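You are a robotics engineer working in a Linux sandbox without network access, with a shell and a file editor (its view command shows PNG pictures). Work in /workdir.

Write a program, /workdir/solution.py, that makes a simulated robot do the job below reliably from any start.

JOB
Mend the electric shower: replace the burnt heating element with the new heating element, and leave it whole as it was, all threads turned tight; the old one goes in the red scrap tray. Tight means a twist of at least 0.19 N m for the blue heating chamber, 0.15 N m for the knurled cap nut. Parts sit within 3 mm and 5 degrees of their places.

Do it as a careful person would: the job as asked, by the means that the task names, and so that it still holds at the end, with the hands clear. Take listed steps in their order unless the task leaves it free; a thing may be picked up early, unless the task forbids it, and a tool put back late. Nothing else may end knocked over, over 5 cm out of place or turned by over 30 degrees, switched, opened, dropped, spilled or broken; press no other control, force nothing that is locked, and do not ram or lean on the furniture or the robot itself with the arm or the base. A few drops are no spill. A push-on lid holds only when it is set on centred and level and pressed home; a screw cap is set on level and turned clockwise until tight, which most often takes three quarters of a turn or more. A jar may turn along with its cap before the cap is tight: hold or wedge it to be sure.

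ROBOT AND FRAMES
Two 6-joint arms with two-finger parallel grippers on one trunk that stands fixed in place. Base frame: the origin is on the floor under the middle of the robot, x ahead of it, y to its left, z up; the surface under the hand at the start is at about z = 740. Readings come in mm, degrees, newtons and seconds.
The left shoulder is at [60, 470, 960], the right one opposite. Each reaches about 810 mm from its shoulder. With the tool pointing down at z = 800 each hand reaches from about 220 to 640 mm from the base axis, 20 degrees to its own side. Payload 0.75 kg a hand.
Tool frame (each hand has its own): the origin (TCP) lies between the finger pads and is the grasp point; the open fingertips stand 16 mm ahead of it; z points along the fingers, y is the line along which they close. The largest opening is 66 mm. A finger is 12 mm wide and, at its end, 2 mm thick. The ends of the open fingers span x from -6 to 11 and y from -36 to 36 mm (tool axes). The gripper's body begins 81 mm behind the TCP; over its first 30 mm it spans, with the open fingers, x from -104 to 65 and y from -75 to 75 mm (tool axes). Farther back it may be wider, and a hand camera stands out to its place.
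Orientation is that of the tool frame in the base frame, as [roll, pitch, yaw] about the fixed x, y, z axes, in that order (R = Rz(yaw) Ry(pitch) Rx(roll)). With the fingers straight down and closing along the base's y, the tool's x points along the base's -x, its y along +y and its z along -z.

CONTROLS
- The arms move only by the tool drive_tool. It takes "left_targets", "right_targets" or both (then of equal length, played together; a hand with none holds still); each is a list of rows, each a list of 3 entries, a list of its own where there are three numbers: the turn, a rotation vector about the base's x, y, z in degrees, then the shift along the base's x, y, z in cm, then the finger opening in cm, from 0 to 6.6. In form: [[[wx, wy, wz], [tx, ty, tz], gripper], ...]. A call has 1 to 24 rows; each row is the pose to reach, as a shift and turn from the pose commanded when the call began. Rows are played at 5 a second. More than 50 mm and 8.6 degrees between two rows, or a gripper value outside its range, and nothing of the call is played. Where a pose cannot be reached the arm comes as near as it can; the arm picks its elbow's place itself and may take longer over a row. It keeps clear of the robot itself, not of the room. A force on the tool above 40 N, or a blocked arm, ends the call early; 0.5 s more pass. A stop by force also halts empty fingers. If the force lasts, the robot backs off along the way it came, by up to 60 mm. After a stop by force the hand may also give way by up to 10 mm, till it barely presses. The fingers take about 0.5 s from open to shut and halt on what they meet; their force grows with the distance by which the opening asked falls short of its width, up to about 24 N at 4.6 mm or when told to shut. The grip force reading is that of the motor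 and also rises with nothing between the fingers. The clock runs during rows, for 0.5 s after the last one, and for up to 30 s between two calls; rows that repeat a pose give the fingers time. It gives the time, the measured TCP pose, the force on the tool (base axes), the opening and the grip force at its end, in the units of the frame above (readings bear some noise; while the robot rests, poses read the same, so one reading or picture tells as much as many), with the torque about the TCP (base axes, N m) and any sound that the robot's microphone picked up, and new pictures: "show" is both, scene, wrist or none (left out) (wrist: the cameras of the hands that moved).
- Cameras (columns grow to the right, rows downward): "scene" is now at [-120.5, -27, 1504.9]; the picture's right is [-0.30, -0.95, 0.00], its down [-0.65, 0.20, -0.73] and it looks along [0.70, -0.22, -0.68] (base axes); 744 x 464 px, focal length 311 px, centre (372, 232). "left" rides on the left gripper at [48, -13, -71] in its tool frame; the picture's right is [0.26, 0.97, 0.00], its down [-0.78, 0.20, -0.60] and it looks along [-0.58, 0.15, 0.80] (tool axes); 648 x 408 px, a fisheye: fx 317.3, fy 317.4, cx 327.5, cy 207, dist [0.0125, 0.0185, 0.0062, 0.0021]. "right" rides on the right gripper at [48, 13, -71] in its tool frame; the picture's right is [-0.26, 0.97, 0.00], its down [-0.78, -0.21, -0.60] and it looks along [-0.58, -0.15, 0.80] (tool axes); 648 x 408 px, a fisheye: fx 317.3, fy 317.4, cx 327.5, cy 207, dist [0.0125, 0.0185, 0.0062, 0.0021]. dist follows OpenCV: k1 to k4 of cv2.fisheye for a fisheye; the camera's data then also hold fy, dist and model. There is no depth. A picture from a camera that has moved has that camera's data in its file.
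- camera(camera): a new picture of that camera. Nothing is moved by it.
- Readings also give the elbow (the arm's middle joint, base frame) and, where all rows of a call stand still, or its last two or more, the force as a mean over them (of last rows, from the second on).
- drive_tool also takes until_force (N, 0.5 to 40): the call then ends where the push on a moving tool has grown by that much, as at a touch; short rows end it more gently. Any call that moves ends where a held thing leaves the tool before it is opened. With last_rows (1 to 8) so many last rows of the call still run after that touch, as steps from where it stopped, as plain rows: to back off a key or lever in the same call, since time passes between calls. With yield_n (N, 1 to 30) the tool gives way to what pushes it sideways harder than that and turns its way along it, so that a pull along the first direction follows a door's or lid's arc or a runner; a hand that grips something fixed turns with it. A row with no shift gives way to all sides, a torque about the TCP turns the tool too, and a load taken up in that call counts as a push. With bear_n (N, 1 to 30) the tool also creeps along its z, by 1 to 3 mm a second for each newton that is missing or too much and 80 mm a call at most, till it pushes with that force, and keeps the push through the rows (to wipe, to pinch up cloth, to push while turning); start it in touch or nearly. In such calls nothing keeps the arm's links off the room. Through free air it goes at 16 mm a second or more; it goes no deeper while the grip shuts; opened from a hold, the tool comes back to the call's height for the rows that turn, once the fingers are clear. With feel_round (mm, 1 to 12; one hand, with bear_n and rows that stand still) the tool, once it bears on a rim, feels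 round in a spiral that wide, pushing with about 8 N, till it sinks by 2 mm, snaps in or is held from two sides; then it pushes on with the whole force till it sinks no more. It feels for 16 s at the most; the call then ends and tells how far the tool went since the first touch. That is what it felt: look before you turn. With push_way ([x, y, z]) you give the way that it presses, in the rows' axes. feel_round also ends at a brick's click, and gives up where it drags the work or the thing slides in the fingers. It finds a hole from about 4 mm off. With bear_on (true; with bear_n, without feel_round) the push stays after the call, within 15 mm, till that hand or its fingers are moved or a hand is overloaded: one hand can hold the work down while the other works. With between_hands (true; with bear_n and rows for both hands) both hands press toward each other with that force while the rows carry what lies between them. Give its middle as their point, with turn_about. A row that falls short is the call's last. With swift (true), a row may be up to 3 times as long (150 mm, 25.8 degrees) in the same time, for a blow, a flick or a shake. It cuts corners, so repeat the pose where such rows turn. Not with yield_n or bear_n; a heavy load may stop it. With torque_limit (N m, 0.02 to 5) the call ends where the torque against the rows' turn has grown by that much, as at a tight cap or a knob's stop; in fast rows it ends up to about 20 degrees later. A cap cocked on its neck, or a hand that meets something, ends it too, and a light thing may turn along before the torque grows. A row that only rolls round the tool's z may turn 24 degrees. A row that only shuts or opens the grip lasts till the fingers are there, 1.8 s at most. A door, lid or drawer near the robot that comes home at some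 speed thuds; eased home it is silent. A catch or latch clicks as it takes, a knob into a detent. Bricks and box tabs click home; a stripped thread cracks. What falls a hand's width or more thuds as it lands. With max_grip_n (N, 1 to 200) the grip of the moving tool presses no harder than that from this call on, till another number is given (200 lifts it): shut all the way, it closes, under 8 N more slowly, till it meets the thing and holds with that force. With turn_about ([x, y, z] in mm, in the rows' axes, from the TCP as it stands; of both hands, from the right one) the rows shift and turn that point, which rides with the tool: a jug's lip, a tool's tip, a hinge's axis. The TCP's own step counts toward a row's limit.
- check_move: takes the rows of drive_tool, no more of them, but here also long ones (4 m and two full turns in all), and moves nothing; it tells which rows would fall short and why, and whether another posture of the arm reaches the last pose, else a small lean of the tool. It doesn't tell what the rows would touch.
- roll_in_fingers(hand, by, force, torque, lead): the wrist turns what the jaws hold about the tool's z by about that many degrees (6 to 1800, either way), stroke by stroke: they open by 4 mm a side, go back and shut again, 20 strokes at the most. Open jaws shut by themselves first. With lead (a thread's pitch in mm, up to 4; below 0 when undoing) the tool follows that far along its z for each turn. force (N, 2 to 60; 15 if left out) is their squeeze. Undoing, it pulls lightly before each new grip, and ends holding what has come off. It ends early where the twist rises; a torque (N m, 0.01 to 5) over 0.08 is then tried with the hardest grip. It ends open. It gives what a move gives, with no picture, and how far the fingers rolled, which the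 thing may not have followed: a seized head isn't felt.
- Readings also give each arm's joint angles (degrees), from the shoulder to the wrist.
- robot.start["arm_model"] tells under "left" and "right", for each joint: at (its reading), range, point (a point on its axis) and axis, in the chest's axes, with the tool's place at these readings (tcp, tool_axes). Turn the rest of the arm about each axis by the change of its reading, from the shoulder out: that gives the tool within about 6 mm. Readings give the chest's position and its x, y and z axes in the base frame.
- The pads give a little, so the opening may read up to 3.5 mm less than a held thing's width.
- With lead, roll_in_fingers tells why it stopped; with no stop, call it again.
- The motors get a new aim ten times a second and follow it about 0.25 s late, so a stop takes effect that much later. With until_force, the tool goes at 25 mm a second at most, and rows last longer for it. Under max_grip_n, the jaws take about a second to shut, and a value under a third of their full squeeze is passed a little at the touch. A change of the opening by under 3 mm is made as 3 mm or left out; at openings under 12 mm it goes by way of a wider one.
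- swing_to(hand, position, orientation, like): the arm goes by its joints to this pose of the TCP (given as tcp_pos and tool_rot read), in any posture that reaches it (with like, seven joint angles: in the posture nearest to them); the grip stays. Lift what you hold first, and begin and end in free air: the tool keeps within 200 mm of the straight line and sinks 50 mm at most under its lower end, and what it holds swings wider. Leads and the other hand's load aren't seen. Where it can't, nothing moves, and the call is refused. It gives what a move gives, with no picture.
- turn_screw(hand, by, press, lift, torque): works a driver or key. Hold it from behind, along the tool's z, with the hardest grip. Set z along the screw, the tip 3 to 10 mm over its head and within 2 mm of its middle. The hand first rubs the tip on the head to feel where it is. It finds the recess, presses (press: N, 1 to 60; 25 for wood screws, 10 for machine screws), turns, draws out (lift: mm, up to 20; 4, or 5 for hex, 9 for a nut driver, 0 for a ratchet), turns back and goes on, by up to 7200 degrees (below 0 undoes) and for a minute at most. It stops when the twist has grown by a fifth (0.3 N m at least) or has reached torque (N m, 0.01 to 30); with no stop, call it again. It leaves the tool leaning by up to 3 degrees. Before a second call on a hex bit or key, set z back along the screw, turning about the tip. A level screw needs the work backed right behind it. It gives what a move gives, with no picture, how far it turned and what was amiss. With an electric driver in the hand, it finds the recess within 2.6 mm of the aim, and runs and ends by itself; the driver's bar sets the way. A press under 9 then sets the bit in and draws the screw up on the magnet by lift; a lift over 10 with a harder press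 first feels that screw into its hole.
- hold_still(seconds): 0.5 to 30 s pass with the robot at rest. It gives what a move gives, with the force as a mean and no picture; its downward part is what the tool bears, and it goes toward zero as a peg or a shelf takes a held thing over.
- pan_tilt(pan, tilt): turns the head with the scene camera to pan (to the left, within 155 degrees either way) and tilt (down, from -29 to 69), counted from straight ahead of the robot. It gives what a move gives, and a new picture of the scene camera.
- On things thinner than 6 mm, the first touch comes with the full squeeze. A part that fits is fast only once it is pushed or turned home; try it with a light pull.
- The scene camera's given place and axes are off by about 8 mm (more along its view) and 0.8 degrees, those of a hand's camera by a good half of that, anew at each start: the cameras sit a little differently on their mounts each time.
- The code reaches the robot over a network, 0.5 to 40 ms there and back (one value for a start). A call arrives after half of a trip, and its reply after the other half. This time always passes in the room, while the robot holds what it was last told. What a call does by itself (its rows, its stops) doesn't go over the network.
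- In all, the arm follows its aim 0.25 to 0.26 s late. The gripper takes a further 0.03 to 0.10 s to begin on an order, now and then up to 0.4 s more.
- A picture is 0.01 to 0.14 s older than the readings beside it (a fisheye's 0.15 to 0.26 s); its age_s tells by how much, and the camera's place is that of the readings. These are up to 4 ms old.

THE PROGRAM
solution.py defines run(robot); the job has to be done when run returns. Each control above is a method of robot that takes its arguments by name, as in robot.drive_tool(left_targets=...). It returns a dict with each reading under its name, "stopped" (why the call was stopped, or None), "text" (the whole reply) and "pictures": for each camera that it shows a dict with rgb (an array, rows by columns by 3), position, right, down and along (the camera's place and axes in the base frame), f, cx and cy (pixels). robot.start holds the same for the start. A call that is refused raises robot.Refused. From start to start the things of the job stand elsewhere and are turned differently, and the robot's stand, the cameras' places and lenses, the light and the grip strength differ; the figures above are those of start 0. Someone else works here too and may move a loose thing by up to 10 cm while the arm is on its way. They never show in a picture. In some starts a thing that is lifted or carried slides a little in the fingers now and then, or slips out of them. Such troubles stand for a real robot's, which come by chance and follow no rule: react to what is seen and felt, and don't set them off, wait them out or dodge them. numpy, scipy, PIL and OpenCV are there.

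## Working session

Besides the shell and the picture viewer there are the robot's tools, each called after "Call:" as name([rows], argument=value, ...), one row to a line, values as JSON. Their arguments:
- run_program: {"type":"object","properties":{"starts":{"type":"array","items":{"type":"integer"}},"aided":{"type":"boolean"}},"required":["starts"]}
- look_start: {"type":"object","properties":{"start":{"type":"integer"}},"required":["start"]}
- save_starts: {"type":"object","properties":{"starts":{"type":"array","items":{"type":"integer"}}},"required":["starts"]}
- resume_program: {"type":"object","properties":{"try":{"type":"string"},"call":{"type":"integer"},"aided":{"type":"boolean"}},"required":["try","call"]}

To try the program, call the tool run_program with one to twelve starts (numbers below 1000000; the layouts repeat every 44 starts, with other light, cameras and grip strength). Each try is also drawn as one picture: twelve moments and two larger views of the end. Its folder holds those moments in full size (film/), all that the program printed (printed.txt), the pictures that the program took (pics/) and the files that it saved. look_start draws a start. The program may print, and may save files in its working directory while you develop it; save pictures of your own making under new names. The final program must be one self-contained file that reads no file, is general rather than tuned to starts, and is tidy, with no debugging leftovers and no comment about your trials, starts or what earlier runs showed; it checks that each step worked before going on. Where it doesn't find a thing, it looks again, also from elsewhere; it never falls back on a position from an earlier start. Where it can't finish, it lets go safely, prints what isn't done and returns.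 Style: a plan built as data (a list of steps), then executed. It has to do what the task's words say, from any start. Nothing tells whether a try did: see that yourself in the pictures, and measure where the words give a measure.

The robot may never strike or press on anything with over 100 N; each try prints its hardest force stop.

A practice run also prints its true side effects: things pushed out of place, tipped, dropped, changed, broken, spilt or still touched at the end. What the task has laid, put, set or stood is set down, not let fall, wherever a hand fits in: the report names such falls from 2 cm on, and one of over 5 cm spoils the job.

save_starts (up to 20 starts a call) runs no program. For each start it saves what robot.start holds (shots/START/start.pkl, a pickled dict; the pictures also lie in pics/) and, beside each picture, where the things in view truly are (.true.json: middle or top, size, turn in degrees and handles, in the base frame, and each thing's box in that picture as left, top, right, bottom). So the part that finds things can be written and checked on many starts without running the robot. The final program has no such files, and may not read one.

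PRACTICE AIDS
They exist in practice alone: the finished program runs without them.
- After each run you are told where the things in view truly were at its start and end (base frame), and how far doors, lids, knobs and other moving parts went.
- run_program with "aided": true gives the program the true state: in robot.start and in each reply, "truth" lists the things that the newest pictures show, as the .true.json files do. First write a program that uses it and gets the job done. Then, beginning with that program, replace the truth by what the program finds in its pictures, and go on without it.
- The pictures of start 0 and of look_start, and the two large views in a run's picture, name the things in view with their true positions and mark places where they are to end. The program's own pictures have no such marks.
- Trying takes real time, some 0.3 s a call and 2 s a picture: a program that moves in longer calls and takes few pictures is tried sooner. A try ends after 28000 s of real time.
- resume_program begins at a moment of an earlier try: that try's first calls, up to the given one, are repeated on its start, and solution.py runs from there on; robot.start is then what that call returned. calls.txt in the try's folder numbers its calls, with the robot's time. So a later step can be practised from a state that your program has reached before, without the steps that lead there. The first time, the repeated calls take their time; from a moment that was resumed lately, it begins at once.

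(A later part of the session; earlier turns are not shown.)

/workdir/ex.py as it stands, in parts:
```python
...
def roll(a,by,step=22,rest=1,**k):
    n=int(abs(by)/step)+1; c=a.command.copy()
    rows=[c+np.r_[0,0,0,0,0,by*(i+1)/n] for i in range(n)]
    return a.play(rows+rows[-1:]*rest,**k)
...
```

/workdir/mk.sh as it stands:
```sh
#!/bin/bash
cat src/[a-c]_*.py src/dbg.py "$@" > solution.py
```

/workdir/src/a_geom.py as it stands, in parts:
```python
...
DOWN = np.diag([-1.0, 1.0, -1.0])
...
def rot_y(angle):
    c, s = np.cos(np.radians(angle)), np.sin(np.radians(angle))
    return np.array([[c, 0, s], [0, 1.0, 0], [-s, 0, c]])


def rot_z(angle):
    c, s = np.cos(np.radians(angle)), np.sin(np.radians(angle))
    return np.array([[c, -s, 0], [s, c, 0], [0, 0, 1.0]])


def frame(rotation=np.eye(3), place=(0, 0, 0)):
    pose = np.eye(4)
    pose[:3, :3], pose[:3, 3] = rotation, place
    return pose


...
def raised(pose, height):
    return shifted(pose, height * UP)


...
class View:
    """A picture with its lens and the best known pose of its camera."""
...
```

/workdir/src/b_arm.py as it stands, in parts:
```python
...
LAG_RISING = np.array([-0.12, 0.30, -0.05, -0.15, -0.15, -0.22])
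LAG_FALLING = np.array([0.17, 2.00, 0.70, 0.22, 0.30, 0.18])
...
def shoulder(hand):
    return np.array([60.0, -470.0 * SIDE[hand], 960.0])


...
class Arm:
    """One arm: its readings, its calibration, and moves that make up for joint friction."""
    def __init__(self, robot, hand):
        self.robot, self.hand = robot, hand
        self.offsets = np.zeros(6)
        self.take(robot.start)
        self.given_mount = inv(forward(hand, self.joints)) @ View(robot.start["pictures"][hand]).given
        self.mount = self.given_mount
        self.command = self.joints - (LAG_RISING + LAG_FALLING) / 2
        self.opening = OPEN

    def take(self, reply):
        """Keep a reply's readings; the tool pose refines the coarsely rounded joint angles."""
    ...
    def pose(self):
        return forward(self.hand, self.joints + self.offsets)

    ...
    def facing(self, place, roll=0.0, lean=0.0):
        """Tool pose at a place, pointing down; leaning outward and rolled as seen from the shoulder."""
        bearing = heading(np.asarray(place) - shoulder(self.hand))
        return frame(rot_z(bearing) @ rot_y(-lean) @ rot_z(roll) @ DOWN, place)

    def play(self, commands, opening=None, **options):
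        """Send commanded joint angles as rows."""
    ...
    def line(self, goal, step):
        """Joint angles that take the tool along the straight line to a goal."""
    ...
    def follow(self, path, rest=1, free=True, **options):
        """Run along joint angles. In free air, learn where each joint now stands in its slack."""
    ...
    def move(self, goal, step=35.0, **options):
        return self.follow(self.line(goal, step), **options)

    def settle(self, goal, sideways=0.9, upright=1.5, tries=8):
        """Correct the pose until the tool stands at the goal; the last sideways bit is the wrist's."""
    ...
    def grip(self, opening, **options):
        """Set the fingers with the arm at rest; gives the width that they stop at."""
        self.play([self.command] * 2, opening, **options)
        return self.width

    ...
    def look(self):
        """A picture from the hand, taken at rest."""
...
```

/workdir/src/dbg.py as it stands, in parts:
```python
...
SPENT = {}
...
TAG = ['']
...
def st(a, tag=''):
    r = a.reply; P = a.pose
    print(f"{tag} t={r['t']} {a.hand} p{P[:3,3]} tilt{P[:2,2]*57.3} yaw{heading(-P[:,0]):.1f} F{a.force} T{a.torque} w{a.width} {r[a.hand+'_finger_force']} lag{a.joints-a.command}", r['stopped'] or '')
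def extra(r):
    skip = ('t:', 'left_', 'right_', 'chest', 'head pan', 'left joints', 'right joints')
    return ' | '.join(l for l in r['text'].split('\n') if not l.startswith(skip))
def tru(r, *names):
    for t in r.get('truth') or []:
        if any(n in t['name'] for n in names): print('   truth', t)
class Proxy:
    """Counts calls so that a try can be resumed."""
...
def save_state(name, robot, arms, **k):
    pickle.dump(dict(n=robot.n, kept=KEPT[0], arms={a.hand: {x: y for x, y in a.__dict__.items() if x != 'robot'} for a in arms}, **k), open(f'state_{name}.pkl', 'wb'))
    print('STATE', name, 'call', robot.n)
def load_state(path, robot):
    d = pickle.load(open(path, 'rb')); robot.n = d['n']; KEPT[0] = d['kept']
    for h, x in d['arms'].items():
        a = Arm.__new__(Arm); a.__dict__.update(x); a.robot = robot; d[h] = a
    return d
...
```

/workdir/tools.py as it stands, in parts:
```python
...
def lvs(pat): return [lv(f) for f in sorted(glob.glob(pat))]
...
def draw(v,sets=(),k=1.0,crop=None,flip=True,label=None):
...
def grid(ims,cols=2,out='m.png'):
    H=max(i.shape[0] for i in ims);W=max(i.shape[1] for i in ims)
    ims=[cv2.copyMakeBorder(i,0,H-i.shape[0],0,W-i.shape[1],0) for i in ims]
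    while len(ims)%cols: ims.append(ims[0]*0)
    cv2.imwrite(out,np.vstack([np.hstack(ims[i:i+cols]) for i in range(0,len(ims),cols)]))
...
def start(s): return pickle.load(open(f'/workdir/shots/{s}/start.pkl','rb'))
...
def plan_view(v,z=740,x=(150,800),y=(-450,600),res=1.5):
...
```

```bash
cd /workdir && cat > ex2.py <<'E'
def aim(place, yaw, lean=0.0, flip=False):
    return frame(rot_z(yaw) @ rot_y(-lean) @ rot_z(180*flip) @ DOWN, place)
MID=(LAG_RISING+LAG_FALLING)/2
def relax(a): a.play([a.joints-MID])
def touch(a, G, depth=8, limit=5, step=1.5):
    for i in range(int(depth/step)+1):
        a.follow(a.line(raised(G,-step*i),4),free=False); st(a,f'  touch {G[2,3]-step*i:.1f}'); e=extra(a.reply)
        if e: print('     ',e)
        if a.force[2]>limit: break
def park(robot,hand):
    b=Arm.__new__(Arm); b.robot=robot; b.hand=hand; b.offsets=np.zeros(6); b.take(robot.start); b.command=b.joints-MID; b.opening=66
    b.move(b.facing(shoulder(hand)+[260,0,120])); return b
def pick(a,G,opening):
    a.grip(opening); a.move(raised(G,25)); a.move(G,step=10); a.settle(G); relax(a); st(a,'at'); a.grip(0); st(a,'grip')
def screw(a,c,z,pitch,strokes,opening,goal,name):
    for i in range(strokes):
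        c0=a.command.copy(); span=a.joints[5]+160; n=int(span/15)+1
        a.play([c0-np.r_[0,-pitch*span/360*0.1*(j+1)/n,0,0,0,span*(j+1)/n] for j in range(n)],torque_limit=0.15); st(a,f'stroke {i} J6={a.joints[5]:.0f}'); print('    ',extra(a.reply)); tru(a.reply,name)
        if a.reply['stopped']:
            a.command[5]=a.joints[5]
            for j in range(14):
                roll(a,-3); st(a,f'  tighten J6={a.joints[5]:.1f}'); e=extra(a.reply)
                if e: print('     ',e)
                if a.torque[2]>goal: break
            tru(a.reply,name); roll(a,3); st(a,'  ease')
            if j<13: a.grip(opening); return
        zz=a.pose[2,3]; a.grip(opening); roll(a,150-a.joints[5],rest=0)
        G=a.facing(np.r_[c[:2],zz],150); a.settle(G); relax(a); a.grip(0); st(a,'regrip')
E
cat > e11.py <<'E'
def run(robot):
    robot=Proxy(robot); print(time.time())
    d=load_state('/workdir/runs/014_start4/state_new.pkl',robot); a=d['left']; P=d['P']; c=np.r_[421.8,146.75,0]
    off=np.r_[c[:2]-[425,145],0]
    b=park(robot,'right')
    TAG[0]='ins'
    a.move(raised(a.pose,110)); e=np.r_[371,-3,787]+off; a.move(aim(e+[0,0,100],-52)); a.move(aim(e+[0,0,25],-52)); a.look()
    pick(a,aim(e,-52),40); a.move(raised(a.pose,110),step=20); a.look(); tru(a.reply,'burnt')
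    a.move(aim(c+[0,0,890],0)); G=aim(c+[0,0,843],0); a.move(G,step=10); a.settle(G); st(a,'over'); a.look(); tru(a.reply,'burnt')
    touch(a,raised(G,-2),depth=18,limit=14); tru(a.reply,'burnt'); a.look()
    for i in range(1,8):
        a.follow(a.line(raised(G,-12+2.5*i),3),free=False); st(a,f'pull'); 
    G=aim(c+[2,0,843],0); a.move(raised(G,8)); a.move(G); a.settle(G); st(a,'over2'); a.look(); tru(a.reply,'burnt')
    touch(a,raised(G,-2),depth=18,limit=3); tru(a.reply,'burnt')
    a.play([a.command]*3,bear_n=14,feel_round=4); st(a,'felt'); print(extra(a.reply)); tru(a.reply,'burnt')
    a.command=a.joints-MID
    a.play([a.command]); st(a,'after'); a.look(); a.grip(40); st(a,'open'); a.move(raised(a.pose,20),step=8); a.look(); tru(a.reply,'burnt')
    a.move(aim(c+[0,0,900],0))
    save_state('ins',robot,[a,b],P=P)
    TAG[0]='cham'
    e=np.r_[319.45,350.72,788]; a.move(a.facing(e+[0,0,112],150)); a.grip(66); a.move(a.facing(e+[0,0,55],150)); a.look()
    pick(a,a.facing(e,150),66); a.move(raised(a.pose,115),step=20); a.look(); tru(a.reply,'chamber')
    a.move(a.facing(c+[0,0,900],150)); G=a.facing(c+[0,0,850],150); a.move(G,step=10); a.settle(G); st(a,'over'); a.look(); tru(a.reply,'chamber')
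    touch(a,raised(G,-2),depth=16,limit=5); tru(a.reply,'chamber')
    screw(a,c,0,3,5,66,0.42,'chamber')
    a.move(raised(a.pose,50),step=15); a.look(); a.move(a.facing(c+[0,0,930],0))
    save_state('chamon',robot,[a,b],P=P)
    TAG[0]='plate'
    e=np.r_[420.66,329.88,781]; a.move(a.facing(e+[0,0,140],0)); a.move(a.facing(e+[0,0,40],0)); a.look()
    pick(a,a.facing(e,0),60); a.move(raised(a.pose,145),step=20); a.look(); tru(a.reply,'plate')
    a.move(a.facing(c+[0,0,926],0)); G=a.facing(c+[0,0,895],0); a.move(G,step=10); a.settle(G); st(a,'over'); a.look(); tru(a.reply,'plate')
    touch(a,raised(G,-3),depth=36,limit=6,step=3); tru(a.reply,'plate')
    if a.pose[2,3]>868:
        a.play([a.command]*3,bear_n=8,feel_round=4); st(a,'felt'); print(extra(a.reply)); tru(a.reply,'plate'); a.command=a.joints-MID
    a.grip(60); a.move(raised(a.pose,40),step=15); a.look(); tru(a.reply,'plate')
    save_state('plateon',robot,[a,b],P=P)
    TAG[0]='nut'
    e=np.r_[289.16,259.41,759]; a.move(a.facing(c+[0,0,920],150)); a.move(a.facing(e+[0,0,160],150)); a.move(a.facing(e+[0,0,30],150)); a.look()
    pick(a,a.facing(e,150),52); a.move(raised(a.pose,150),step=25); a.look(); tru(a.reply,'nut')
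    a.move(a.facing(c+[0,0,909],150)); G=a.facing(c+[0,0,892],150); a.move(G,step=10); a.settle(G); st(a,'over'); a.look(); tru(a.reply,'nut')
    touch(a,raised(G,-2),depth=12,limit=4); tru(a.reply,'nut')
    save_state('nuton',robot,[a,b],P=P)
    screw(a,c,0,1.5,9,48,0.35,'nut')
    a.move(raised(a.pose,40),step=15); a.look(); tru(a.reply,'nut')
    print(SPENT, time.time())
E
./mk.sh ex.py ex2.py e11.py
```

```text
(no output)
```

Call:
resume_program(try="014_start4", call=314, aided=true)

```text
start 4: the program ran to its end; ended at 720 s after 246 calls; force stops 0; side effects: none; picture: runs/015_start4/film.png
truly, at the start (base frame, mm): grey spray plate middle [425.0, 145.0, 840.0], turned -90.0 degrees; new heating element middle [314.0, 136.0, 749.0], turned 166.0 degrees; knurled cap nut middle [425.0, 145.0, 868.0], turned -90.0 degrees; scrap top [356.0, -16.0, 744.0], turned 148.0 degrees; red scrap tray middle [356.0, -16.0, 752.0], turned 148.0 degrees; notched timber block middle [310.0, -300.0, 765.0], turned -86.0 degrees; red grommet middle [480.0, -260.0, 749.0], turned -90.0 degrees
truly, at the end (base frame, mm): grey spray plate middle [425.0, 145.0, 840.0], turned -91.0 degrees; new heating element middle [314.0, 136.0, 749.0], turned 166.0 degrees; knurled cap nut middle [425.0, 145.0, 868.0], turned -13.0 degrees; scrap top [356.0, -16.0, 744.0], turned 148.0 degrees; red scrap tray middle [356.0, -16.0, 752.0], turned 148.0 degrees; leaflet middle [713.0, 194.0, 873.0], turned -96.0 degrees; head track middle [310.0, -560.0, 755.0], turned -92.0 degrees; yellow conduit middle [394.0, -535.0, 762.0], turned -90.0 degrees; notched timber block middle [310.0, -300.0, 765.0], turned -86.0 degrees; punched steel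 stud middle [465.0, -340.0, 757.0], turned -3.0 degrees; red grommet middle [480.0, -260.0, 749.0], turned -90.0 degrees
 1.15  0.33 -0.06  0.17  0.06] 
stroke 7 J6=120 t=708.2 left p[421.29 145.57 878.86] tilt[0.27 0.19] yaw80.2 F[ 2.8 -2.9  0.2] T[ 0.06  0.21 -0.1 ] w34.2 26.8 lag[  0.2    1.03   0.35  -0.16  -0.09 280.4 ] stopped in row 4 (left hand): the torque grew by the amount asked; the commanded pose is now the measured one
     stopped in row 4 (left hand): the torque grew by the amount asked; the commanded pose is now the measured one
   truth {'name': 'knurled cap nut', 'centre': [425.0, 145.0, 868.0], 'size': [36.0, 36.0, 19.0], 'yaw': 2.0, 'tilt': 0, 'foot_top_z': [858.0, 878.0]}
  tighten J6=119.2 t=709.1 left p[421.29 145.58 878.86] tilt[0.22 0.14] yaw79.1 F[ 1.2 -1.  -0.5] T[0.   0.06 0.09] w34.2 26.3 lag[ 0.17  1.03  0.35 -0.09 -0.09  1.85] 
  tighten J6=116.3 t=710.1 left p[421.29 145.6  878.91] tilt[0.19 0.14] yaw76.2 F[ 0.1 -0.4  0.1] T[-0.01 -0.09  0.15] w34.2 27.2 lag[ 0.16  1.04  0.33 -0.07 -0.05  1.98] 
  tighten J6=113.5 t=711.0 left p[421.36 145.68 878.9 ] tilt[0.14 0.08] yaw73.5 F[ 0.9 -1.4  0.3] T[-0.02 -0.06  0.19] w34.2 26.5 lag[ 0.12  1.04  0.33  0.02 -0.05  2.18] 
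  tighten J6=110.7 t=711.9 left p[421.37 145.9  878.88] tilt[0.04 0.03] yaw70.8 F[ 0.6 -2.1 -0.3] T[-0.06 -0.06  0.27] w34.2 27.1 lag[ 0.05  1.04  0.33  0.13 -0.02  2.38] 
  tighten J6=107.8 t=712.8 left p[421.45 146.14 878.96] tilt[-0.02 -0.02] yaw68.0 F[ 1.1 -0.8 -0.3] T[-0.02 -0.06  0.26] w34.2 27.2 lag[-0.    1.02  0.35  0.21  0.    2.49] 
  tighten J6=105.2 t=713.8 left p[421.59 146.27 878.97] tilt[0.1 0.1] yaw65.3 F[-1.  -1.4 -0.1] T[-0.04 -0.13  0.31] w34.2 27.1 lag[ 0.04  1.02  0.35  0.03 -0.    2.89] 
  tighten J6=102.9 t=714.7 left p[421.74 146.35 878.97] tilt[0.06 0.05] yaw63.1 F[ 1.3 -1.4  2.9] T[0.08 0.16 0.35] w34.2 27.2 lag[-0.    1.03  0.34  0.1  -0.01  3.57] 
  tighten J6=99.9 t=715.6 left p[421.51 146.15 878.98] tilt[0.11 0.1 ] yaw60.0 F[-0.3 -0.7  0.3] T[-0.06 -0.1   0.4 ] w34.4 27.4 lag[ 0.06  1.02  0.35  0.03 -0.01  3.56] 
   truth {'name': 'knurled cap nut', 'centre': [425.0, 145.0, 868.0], 'size': [36.0, 36.0, 19.0], 'yaw': -13.0, 'tilt': 0, 'foot_top_z': [858.0, 877.0]}
  ease t=716.5 left p[421.49 146.13 878.98] tilt[0.07 0.06] yaw59.9 F[ 0.8 -1.4 -0.1] T[-0.07 -0.05 -0.05] w34.2 26.8 lag[ 0.04  1.02  0.35  0.09 -0.01  0.45] 
   truth {'name': 'knurled cap nut', 'centre': [425.0, 145.0, 868.0], 'size': [36.0, 36.0, 19.0], 'yaw': -13.0, 'tilt': 0, 'foot_top_z': [858.0, 877.0]}
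{'drive_tool': [227, 775.6800000000001], 'camera': [19, 37.42]} 1798306893.3681204
```

```bash
cd /workdir; cat > pp.py <<'E'
import sys,re
for l in open(sys.argv[1]):
    l=l.rstrip()
    if not l.strip(): continue
    m=re.match(r"\s+truth \{'name': '(.*?)', 'centre': (\[.*?\]).*'yaw': (.*?), 'tilt': (.*?),",l)
    if m: l=f"      T {m[1][-8:]} {m[2]} yaw {m[3]} tilt {m[4]}".replace('.0','')
    l=re.sub(r' +',' ',l).replace('[ ','[').replace(' ]',']').replace(' left ',' ')
    if len(sys.argv)>2: l=re.sub(r' lag\[.*?\]','',l)
    print(l[:260])
E
python3 pp.py runs/015_start4/printed.txt x
```

```text
1798306079.8001065
at t=416.9 p[366.74 0.28 786.48] tilt[-0.12 0.41] yaw-51.7 F[-0.3 0.9 0.] T[0.06 0.05 0.03] w39.9 0.2
grip t=418.1 p[366.94 0.07 786.76] tilt[-0.09 0.38] yaw-51.7 F[-0.2 1.2 0.7] T[0.03 0.01 -0.01] w16.4 28.8
 T element [371, -5, 878] yaw -142 tilt 0
over t=427.0 p[422.43 146.9 843.96] tilt[0.34 0.1] yaw0.5 F[0.4 0. -2.9] T[0.01 0.05 -0.01] w16.4 29.1
 T element [428, 145, 824] yaw -90 tilt 1
 touch 841.0 t=428.7 p[421.67 146.47 840.84] tilt[-0.04 0.02] yaw0.0 F[-0.6 -0.6 1.8] T[0.05 0. -0.03] w16.4 28.9
 touch 839.5 t=429.6 p[421.74 146.38 840.02] tilt[-0.06 0.01] yaw0.0 F[-1. 0.5 6.4] T[0.17 0.05 0.] w16.4 28.9
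 touch 838.0 t=430.5 p[421.74 146.38 840.02] tilt[-0.06 0.01] yaw0.0 F[-1.5 0.8 8.4] T[0.17 0.08 0.01] w16.4 29.1
 touch 836.5 t=431.4 p[422.22 146.19 839.94] tilt[0.02 -0.07] yaw-0.0 F[-1.9 2.9 10.1] T[0.14 0.14 0.02] w16.4 29.5
 touch 835.0 t=432.6 p[422.54 146.27 839.83] tilt[0.13 -0.05] yaw-0.2 F[-2.4 1.5 10.9] T[0.11 0.17 0.] w16.4 28.8
 touch 833.5 t=433.7 p[426.08 146.21 839.16] tilt[0.79 -0.63] yaw0.3 F[0.2 -0.1 12.9] T[0.09 -0.02 -0.06] w16.6 29.1
 touch 832.0 t=435.0 p[425.98 146.18 839.16] tilt[0.83 -0.57] yaw0.1 F[1.2 -0.5 12.3] T[0.14 0.04 0.03] w16.6 29.0
 touch 830.5 t=436.3 p[426.11 146.13 839.14] tilt[0.9 -0.59] yaw0.0 F[0.3 0.6 14.1] T[0.14 0.09 0.02] w16.6 29.2
 T element [430, 144, 820] yaw -91 tilt 7
pull t=438.4 p[425.61 146.38 839.16] tilt[0.65 -0.62] yaw0.1 F[2.7 -0.9 7.1] T[-0.02 -0.15 -0.01] w16.6 28.9
pull t=439.5 p[423.21 147.33 835.92] tilt[0.13 -0.27] yaw0.3 F[3.3 -2.1 1.6] T[-0.08 -0.09 0.] w16.4 29.0
pull t=440.4 p[422.16 147.59 838.72] tilt[-0.04 0.21] yaw-0.4 F[0.3 0.1 -2.2] T[-0.03 -0.06 0.01] w16.4 28.9
pull t=441.4 p[420.65 146.67 842.34] tilt[-0.18 0.08] yaw-0.1 F[-0.3 0.3 -1.8] T[0. -0.05 -0.01] w16.4 29.0
pull t=442.3 p[422.53 146.04 845.29] tilt[0.33 -0.24] yaw-0.2 F[1.7 -0.8 -1.8] T[0.04 0.05 0.03] w16.4 28.7
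pull t=443.2 p[421.72 147.01 846.85] tilt[-0.08 0.15] yaw0.1 F[-0.5 0.4 -1.4] T[-0.02 -0.04 -0.01] w16.4 29.0
pull t=444.1 p[421.78 146.24 848.82] tilt[-0.03 -0.13] yaw0.1 F[0.3 -0.7 -1.3] T[0.02 -0.07 -0.01] w16.4 29.0
over2 t=447.8 p[423.93 146.33 842.91] tilt[0.09 -0.36] yaw0.2 F[2.3 -2.7 -0.5] T[0.06 0.04 0.] w16.4 29.2
 T element [428, 144, 823] yaw -91 tilt 5
 touch 841.0 t=449.4 p[423.16 148.22 840.13] tilt[-0.15 0.42] yaw0.4 F[-2.8 2.4 -0.3] T[-0.07 0.01 0.02] w16.4 28.9
 touch 839.5 t=450.4 p[425.22 145.82 840.06] tilt[0.43 -0.09] yaw0.1 F[0.1 1.2 1.1] T[-0.01 0. -0.01] w16.4 29.2
 touch 838.0 t=451.3 p[423.47 147.09 838.2] tilt[-0.18 0.22] yaw-0.0 F[0.5 -0.3 0.7] T[-0.02 -0.05 0.02] w16.4 29.4
 touch 836.5 t=452.2 p[423.63 146.9 837.21] tilt[-0.15 0.07] yaw-0.0 F[0.4 0.4 1.8] T[0.06 0.08 0.02] w16.4 29.5
 touch 835.0 t=453.1 p[422.94 147.15 834.53] tilt[-0.26 0.29] yaw0.2 F[0.5 -0.7 1.7] T[-0.02 0.04 -0.01] w16.4 29.5
 touch 833.5 t=454.1 p[422.87 146.57 832.62] tilt[-0.04 0.07] yaw0.2 F[-0.5 0. 3.2] T[0.06 0.07 0.03] w16.4 28.4
 T element [427, 145, 813] yaw -91 tilt 5
felt t=471.4 p[421.48 145.91 830.95] tilt[-0.37 0.29] yaw-0.6 F[-6.1 5.5 8.9] T[0.12 0.22 0.07] w16.4 29.1
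the tool went since the first touch: [-1.4, -0.5, -1.1]
 T element [426, 144, 812] yaw -91 tilt 2
after t=472.1 p[421.63 145.88 830.96] tilt[-0.38 0.29] yaw-0.8 F[-6.3 4.4 9.7] T[0.14 0.17 0.05] w16.4 28.9
open t=474.8 p[421.61 145.97 831.26] tilt[-0.39 0.32] yaw-0.8 F[-1.2 1.1 -0.7] T[-0.06 -0.04 -0.01] w40.3 0.1
 T element [425, 145, 812] yaw -92 tilt 0
STATE ins call 381
at t=499.4 p[319.54 350.6 790.75] tilt[0.24 -0.15] yaw125.5 F[0. -0.4 -0.2] T[-0.04 -0.03 0.03] w65.9 0.0
grip t=501.1 p[320.25 350.74 790.72] tilt[0.42 -0.17] yaw125.5 F[-0.9 0.5 -0.7] T[-0.05 -0.04 0.02] w53.3 28.8
 T chamber [322, 350, 894] yaw -43 tilt 0
over t=508.5 p[421.69 147.49 848.67] tilt[-0.17 0.2] yaw108.4 F[-0.2 -0.4 0.8] T[-0.03 -0.03 -0.01] w53.3 28.8
 T chamber [425, 145, 838] yaw -60 tilt 0
 touch 848.0 t=510.2 p[420.99 147.03 848.4] tilt[-0.2 0.23] yaw108.3 F[-0.1 0.3 0.1] T[0.02 -0.03 -0.02] w53.3 28.9
 touch 846.5 t=511.1 p[420.88 147.4 846.72] tilt[-0.34 0.35] yaw108.3 F[-1.1 0.7 0.3] T[0.05 0.08 -0.01] w53.3 28.8
 touch 845.0 t=512.0 p[421.36 147.1 846.43] tilt[-0.21 0.26] yaw108.3 F[-0.3 0.3 0.8] T[0.07 0.03 -0.04] w53.3 29.0
 touch 843.5 t=512.9 p[421.85 146.81 844.44] tilt[-0.15 0.23] yaw108.3 F[-0.9 0. 4.2] T[0.19 -0.09 0.] w53.3 28.6
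 touch 842.0 t=513.8 p[421.85 146.81 844.44] tilt[-0.15 0.23] yaw108.3 F[-0.9 0.7 6.4] T[0.2 -0.07 -0.01] w53.3 29.7
 T chamber [425, 145, 834] yaw -60 tilt 0
stroke 0 J6=-160 t=518.6 p[421.51 146.67 841.9] tilt[-0.01 0.07] yaw160.6 F[-0.8 0.3 5.2] T[0.13 -0.18 0.01] w53.3 28.8
 T chamber [425, 145, 832] yaw -7 tilt 0
regrip t=527.8 p[422.08 145.7 841.41] tilt[-0.18 0.12] yaw108.6 F[-1.3 2.9 0.] T[-0.05 -0.03 0.] w54.6 29.3
stroke 1 J6=-159 t=532.9 p[423. 146.14 839.26] tilt[0.01 0.63] yaw160.8 F[0.8 -1.3 0.] T[0.09 -0.05 0.04] w54.4 28.3
 T chamber [425, 145, 829] yaw 47 tilt 0
regrip t=543.6 p[421.67 146.42 839.67] tilt[0.02 -0.22] yaw108.1 F[1.1 -0.2 -1.2] T[-0.11 -0.3 0.] w54.8 28.8
stroke 2 J6=55 t=546.2 p[421.41 146.75 838.9] tilt[-0.08 -0.09] yaw15.1 F[1. -1.5 0.9] T[-0.05 0.1 -0.21] w54.8 28.7 stopped in row 7 (left hand): the torque grew by the amount asked; the commanded pose is now the measured one
 stopped in row 7 (left hand): the torque grew by the amount asked; the commanded pose is now the measured one
 T chamber [425, 145, 828] yaw -46 tilt 0
 tighten J6=54.8 t=547.1 p[421.43 146.66 838.92] tilt[-0.06 -0.09] yaw15.1 F[0.6 -0.2 0.] T[-0.08 -0.06 0.14] w54.8 29.1
 tighten J6=52.6 t=548.1 p[421.42 146.75 838.82] tilt[-0.07 -0.09] yaw12.9 F[1. -1.1 0.3] T[0.02 -0.08 0.25] w54.8 29.2
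 tighten J6=49.8 t=549.0 p[421.41 146.75 838.82] tilt[-0.09 -0.1] yaw10.1 F[0.5 -1.6 0.] T[0.06 -0.09 0.3] w54.8 29.3
 tighten J6=46.8 t=549.9 p[421.45 146.81 838.81] tilt[-0.1 -0.1] yaw7.2 F[1.1 -1.6 -0.4] T[0.14 -0.09 0.35] w54.8 29.2
 tighten J6=44.0 t=550.8 p[421.43 146.89 838.8] tilt[-0.17 -0.15] yaw4.5 F[-0.1 -1. 0.6] T[0.12 -0.14 0.34] w54.8 29.0
 tighten J6=40.6 t=551.8 p[421.4 146.9 838.85] tilt[-0.18 -0.13] yaw1.0 F[0.7 -1.7 1.] T[0.23 -0.15 0.36] w54.8 28.9
 tighten J6=39.3 t=552.7 p[421.41 146.85 838.83] tilt[-0.26 -0.17] yaw-0.2 F[0.7 -1. 0.2] T[0.19 -0.11 0.59] w54.8 28.6
 T chamber [425, 145, 828] yaw -61 tilt 0
 ease t=553.6 p[421.41 146.85 838.83] tilt[-0.26 -0.17] yaw-0.2 F[-0.3 -0.9 0.3] T[0.03 -0.11 0.25] w54.8 29.0
STATE chamon call 445
at t=567.9 p[421.03 330.46 781.98] tilt[0.19 0.02] yaw-21.2 F[-0.1 -0.6 -0.2] T[-0.04 -0.01 0.03] w59.8 0.1
grip t=569.5 p[420.71 329.92 782.1] tilt[0.13 0.01] yaw-21.1 F[-0.1 0.7 0.2] T[0.05 -0.06 0.] w42.0 29.2
 T ay plate [424, 329, 906] yaw -69 tilt 0
over t=576.7 p[421.19 146.52 894.78] tilt[0.21 -0.28] yaw-41.8 F[2.6 -3.2 -0.9] T[0.01 0.03 0.02] w42.0 29.1
 T ay plate [424, 144, 872] yaw -90 tilt 0
 touch 892.0 t=578.4 p[421.25 148.28 891.31] tilt[-0.24 0.43] yaw-41.8 F[-1.2 1.5 -0.1] T[0.02 0.05 0.04] w42.0 28.6
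 touch 889.0 t=579.3 p[421.73 147.59 886.93] tilt[-0.34 0.48] yaw-41.8 F[-0.3 0.4 0.4] T[0.04 0.01 0.01] w42.0 29.0
 touch 886.0 t=580.2 p[422.06 146.36 886.78] tilt[-0.23 0.11] yaw-41.9 F[2.8 -1.7 -1.1] T[0.05 -0.01 0.] w42.0 29.3
 touch 883.0 t=581.2 p[422.22 147.26 884.76] tilt[0.21 0.03] yaw-41.9 F[3. -2.9 -0.6] T[0.02 0.05 0.02] w42.0 29.1
 touch 880.0 t=582.3 p[421.35 147.28 878.71] tilt[-0.25 0.02] yaw-41.6 F[-1.2 0.8 -1.5] T[-0.04 -0.01 -0.05] w42.0 29.3
 touch 877.0 t=583.2 p[421.23 148.03 875.15] tilt[-0.44 0.45] yaw-41.9 F[0.6 0.2 -0.1] T[0.05 0.07 0.02] w42.0 28.9
 touch 874.0 t=584.1 p[421.39 146.46 875.37] tilt[-0.22 0.13] yaw-41.9 F[2.9 -2.8 -1.] T[0. -0.01 -0.01] w42.0 28.9
 touch 871.0 t=585.2 p[422.08 146.65 870.4] tilt[-0.2 0.34] yaw-41.9 F[-0.6 -0.4 1.] T[0.04 0.07 0.02] w42.0 29.3
 touch 868.0 t=586.2 p[421.46 146.18 868.07] tilt[-0.14 0.05] yaw-41.9 F[1.3 -1.6 -1.6] T[0.02 0.01 0.01] w42.0 28.6
 touch 865.0 t=587.1 p[422.5 147.55 864.99] tilt[-0.07 0.33] yaw-41.9 F[-0.8 0. 0.5] T[0. -0.01 -0.01] w42.0 28.9
 touch 862.0 t=588.0 p[422.51 146.73 862.45] tilt[-0.01 0.27] yaw-41.8 F[0.3 1.6 7.2] T[0.04 -0.08 0.03] w42.0 28.9
 T ay plate [426, 145, 839] yaw -90 tilt 0
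 T ay plate [425, 145, 840] yaw -91 tilt 0
STATE plateon call 477
at t=604.2 p[289.14 259.76 759.04] tilt[-0.09 0.39] yaw107.2 F[-0.4 0.4 -1.] T[-0.07 -0.01 0.02] w51.9 0.0
grip t=605.3 p[289.56 259.24 759.1] tilt[0.06 0.25] yaw106.9 F[-0.2 -0.2 0.6] T[-0.07 -0.04 0.] w33.8 29.3
 T cap nut [292, 259, 903] yaw 3 tilt 1
over t=612.1 p[421.52 147.01 890.79] tilt[-0.44 0.37] yaw108.3 F[0.5 -0.7 0.3] T[-0.07 -0.04 0.02] w33.8 28.7
 T cap nut [424, 146, 882] yaw 4 tilt 0
 touch 890.0 t=613.8 p[420.88 148.76 891.06] tilt[0.03 0.31] yaw108.6 F[2.8 -2.1 -1.3] T[0.02 0.03 0.] w33.8 29.2
 touch 888.5 t=614.7 p[420.99 147.7 889.07] tilt[-0.05 0.05] yaw108.1 F[-1.3 1.9 0.4] T[0.05 0.07 0.05] w33.8 28.5
 touch 887.0 t=615.6 p[420.79 147.7 886.68] tilt[-0.25 0.18] yaw108.4 F[-2.2 1. 0.3] T[0.01 0.07 0.02] w33.8 29.2
 touch 885.5 t=616.5 p[420.97 147.63 886.69] tilt[-0.21 0.17] yaw108.4 F[-2.3 1.5 0.1] T[0.03 0.03 0.03] w33.8 28.4
 touch 884.0 t=617.4 p[421.62 146.95 885.65] tilt[-0.01 -0.18] yaw108.4 F[-0.1 -0.5 9.4] T[0.2 0.17 -0.01] w33.8 28.7
 T cap nut [425, 145, 877] yaw 4 tilt 0
STATE nuton call 500
stroke 0 J6=-160 t=622.2 p[421.21 146.99 884.24] tilt[-0.06 -0.52] yaw160.7 F[2.9 -2.1 4.1] T[0.05 0.12 0.05] w33.8 29.1
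 T cap nut [425, 145, 875] yaw 56 tilt 0
regrip t=631.4 p[421.59 147.17 882.84] tilt[-0.03 0.46] yaw108.3 F[0.2 -0.4 -0.9] T[0.14 0.1 0.03] w34.6 29.8
stroke 1 J6=-159 t=636.1 p[421.3 146.68 882.08] tilt[-0.15 0.42] yaw160.7 F[0.7 -0.1 -0.2] T[-0.06 -0.05 0.04] w34.4 29.5
 T cap nut [425, 145, 874] yaw 110 tilt 0
regrip t=645.4 p[422.06 145.18 883.38] tilt[0.26 -0.3] yaw108.0 F[2.2 -0.3 0.] T[-0.07 0.18 -0.01] w34.6 29.0
stroke 2 J6=-159 t=650.1 p[423.45 145.77 882.47] tilt[0.49 -0.23] yaw160.9 F[2.2 -2.6 -1.5] T[-0.05 0.05 0.01] w34.4 28.8
 T cap nut [425, 145, 873] yaw 166 tilt 0
regrip t=658.0 p[421.97 145.93 882.56] tilt[0.21 -0.11] yaw107.9 F[0.7 -1.9 0.7] T[-0.05 0.12 -0.02] w34.9 28.8
stroke 3 J6=-159 t=662.7 p[422.28 146.44 881.43] tilt[0.1 -0.03] yaw160.8 F[2.5 -2.4 -1.4] T[0.07 -0.01 0.01] w34.9 29.3
 T cap nut [425, 145, 872] yaw -141 tilt 0
regrip t=670.1 p[421.77 146.95 881.2] tilt[0.09 -0.02] yaw108.1 F[1.3 -1.6 0.3] T[-0.08 -0.1 0.05] w34.2 28.6
stroke 4 J6=-159 t=674.8 p[421.6 146.7 880.13] tilt[0. 0.17] yaw160.6 F[1.2 -1. -0.9] T[0. 0.02 0.04] w34.0 29.3
 T cap nut [425, 145, 870] yaw -89 tilt 0
regrip t=682.7 p[421.7 146.39 880.24] tilt[0.08 0.03] yaw108.2 F[0.3 -0.8 1.] T[0.03 0.08 -0.03] w34.0 28.2
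stroke 5 J6=-160 t=687.5 p[421.6 146.48 879.] tilt[-0.14 0.15] yaw160.6 F[2.3 -1.4 -2.6] T[0.15 -0.06 0.03] w34.0 28.0
 T cap nut [425, 145, 869] yaw -37 tilt 0
regrip t=694.9 p[421.67 147.1 879.4] tilt[0.19 0.28] yaw108.3 F[-0.8 0.7 0.] T[-0.12 0.15 0.02] w34.9 29.0
stroke 6 J6=-160 t=699.6 p[421.19 146.88 878.19] tilt[-0.1 0.12] yaw160.6 F[0.6 -0.8 -1.1] T[-0.02 -0.03 0.04] w34.9 28.6
 T cap nut [425, 145, 868] yaw 16 tilt 0
regrip t=707.0 p[421.46 146.87 879.09] tilt[0.04 0.27] yaw108.3 F[-0.8 -0.2 -0.3] T[-0.13 0.09 -0.02] w34.9 28.8
stroke 7 J6=120 t=708.2 p[421.29 145.57 878.86] tilt[0.27 0.19] yaw80.2 F[2.8 -2.9 0.2] T[0.06 0.21 -0.1] w34.2 26.8 stopped in row 4 (left hand): the torque grew by the amount asked; the commanded pose is now the measured one
 stopped in row 4 (left hand): the torque grew by the amount asked; the commanded pose is now the measured one
 T cap nut [425, 145, 868] yaw 2 tilt 0
 tighten J6=119.2 t=709.1 p[421.29 145.58 878.86] tilt[0.22 0.14] yaw79.1 F[1.2 -1. -0.5] T[0. 0.06 0.09] w34.2 26.3
 tighten J6=116.3 t=710.1 p[421.29 145.6 878.91] tilt[0.19 0.14] yaw76.2 F[0.1 -0.4 0.1] T[-0.01 -0.09 0.15] w34.2 27.2
 tighten J6=113.5 t=711.0 p[421.36 145.68 878.9] tilt[0.14 0.08] yaw73.5 F[0.9 -1.4 0.3] T[-0.02 -0.06 0.19] w34.2 26.5
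 tighten J6=110.7 t=711.9 p[421.37 145.9 878.88] tilt[0.04 0.03] yaw70.8 F[0.6 -2.1 -0.3] T[-0.06 -0.06 0.27] w34.2 27.1
 tighten J6=107.8 t=712.8 p[421.45 146.14 878.96] tilt[-0.02 -0.02] yaw68.0 F[1.1 -0.8 -0.3] T[-0.02 -0.06 0.26] w34.2 27.2
 tighten J6=105.2 t=713.8 p[421.59 146.27 878.97] tilt[0.1 0.1] yaw65.3 F[-1. -1.4 -0.1] T[-0.04 -0.13 0.31] w34.2 27.1
 tighten J6=102.9 t=714.7 p[421.74 146.35 878.97] tilt[0.06 0.05] yaw63.1 F[1.3 -1.4 2.9] T[0.08 0.16 0.35] w34.2 27.2
 tighten J6=99.9 t=715.6 p[421.51 146.15 878.98] tilt[0.11 0.1] yaw60.0 F[-0.3 -0.7 0.3] T[-0.06 -0.1 0.4] w34.4 27.4
 T cap nut [425, 145, 868] yaw -13 tilt 0
 ease t=716.5 p[421.49 146.13 878.98] tilt[0.07 0.06] yaw59.9 F[0.8 -1.4 -0.1] T[-0.07 -0.05 -0.05] w34.2 26.8
 T cap nut [425, 145, 868] yaw -13 tilt 0
{'drive_tool': [227, 775.6800000000001], 'camera': [19, 37.42]} 1798306893.3681204
```

```bash
cd /workdir && cat > t1.py <<'E'
from tools import *
import sys
ims=[]
for s in range(int(sys.argv[1]),int(sys.argv[2])):
    v=View(start(s)['pictures']['scene']); im=plan_view(v,x=(150,760),y=(-420,560),res=2.5); cv2.putText(im,str(s),(4,238),0,0.7,(0,255,0),2); ims.append(im)
grid(ims,4)
E
python3 t1.py 0 24; cp m.png m1.png; python3 t1.py 24 44
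```

```text
(no output)
```

View /workdir/m1.png

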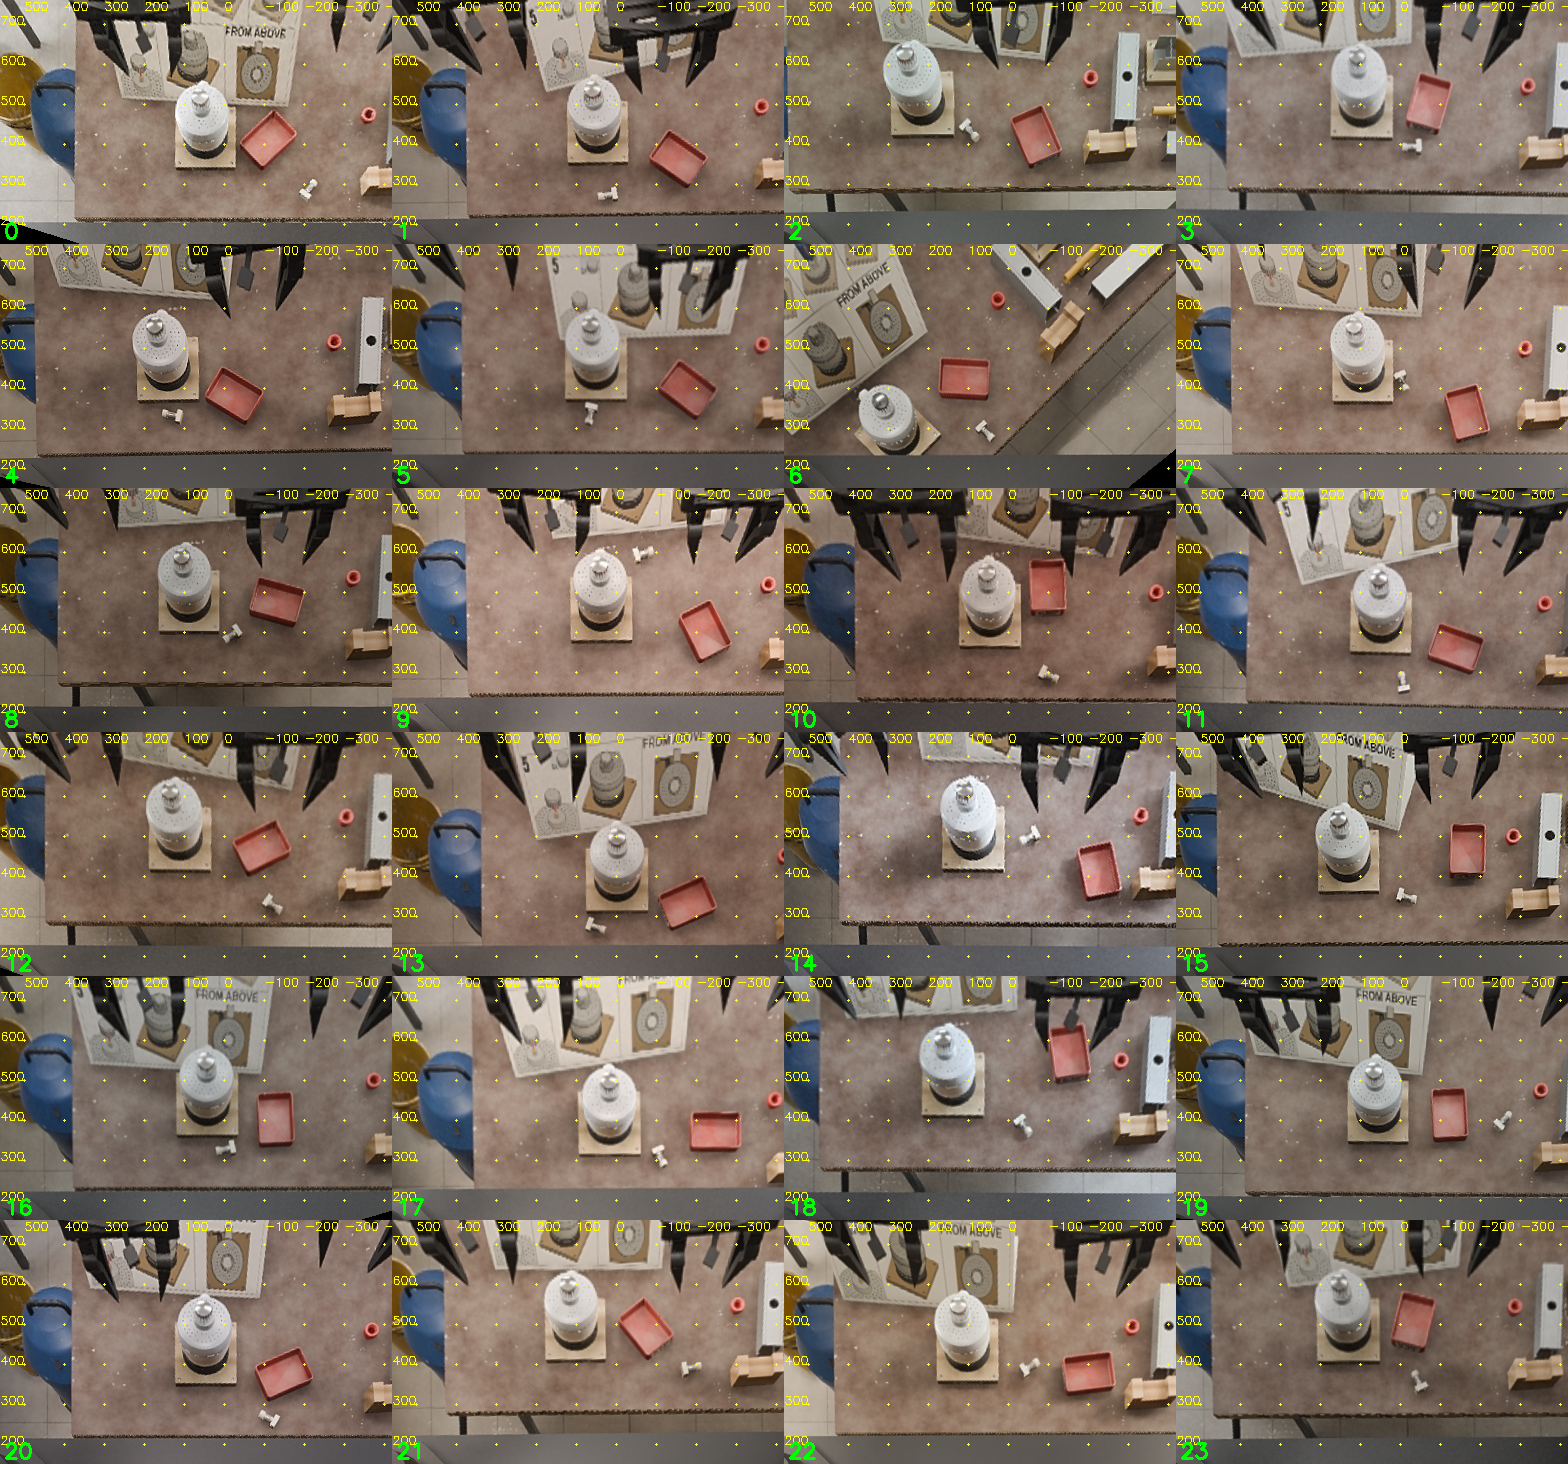

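View /workdir/m.png

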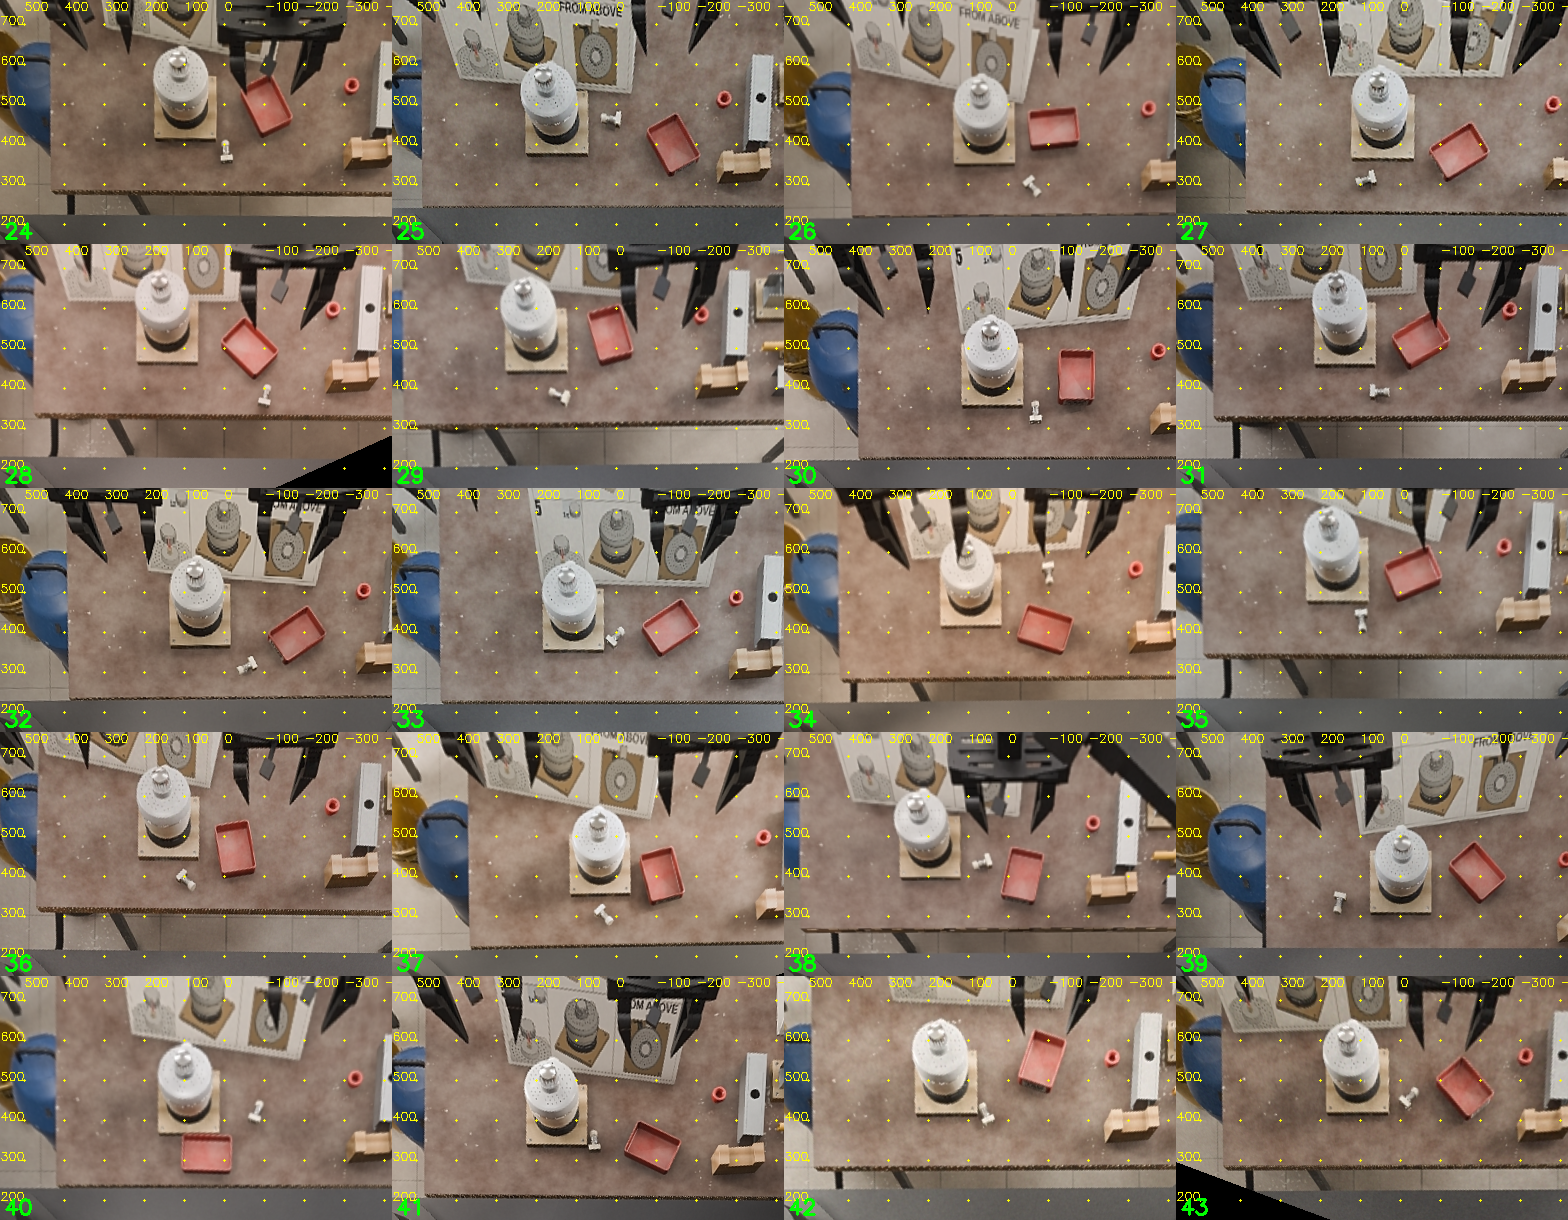

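```bash
cd /workdir && ls runs/015_start4/*.pkl | wc -l; cat > t1.py <<'E'
from tools import *
V=lvs('runs/015_start4/v*.pkl')
grid([draw(v,k=1.25,crop=((315,150),150)) for v in V],5)
E
python3 t1.py
```

```text
23
```

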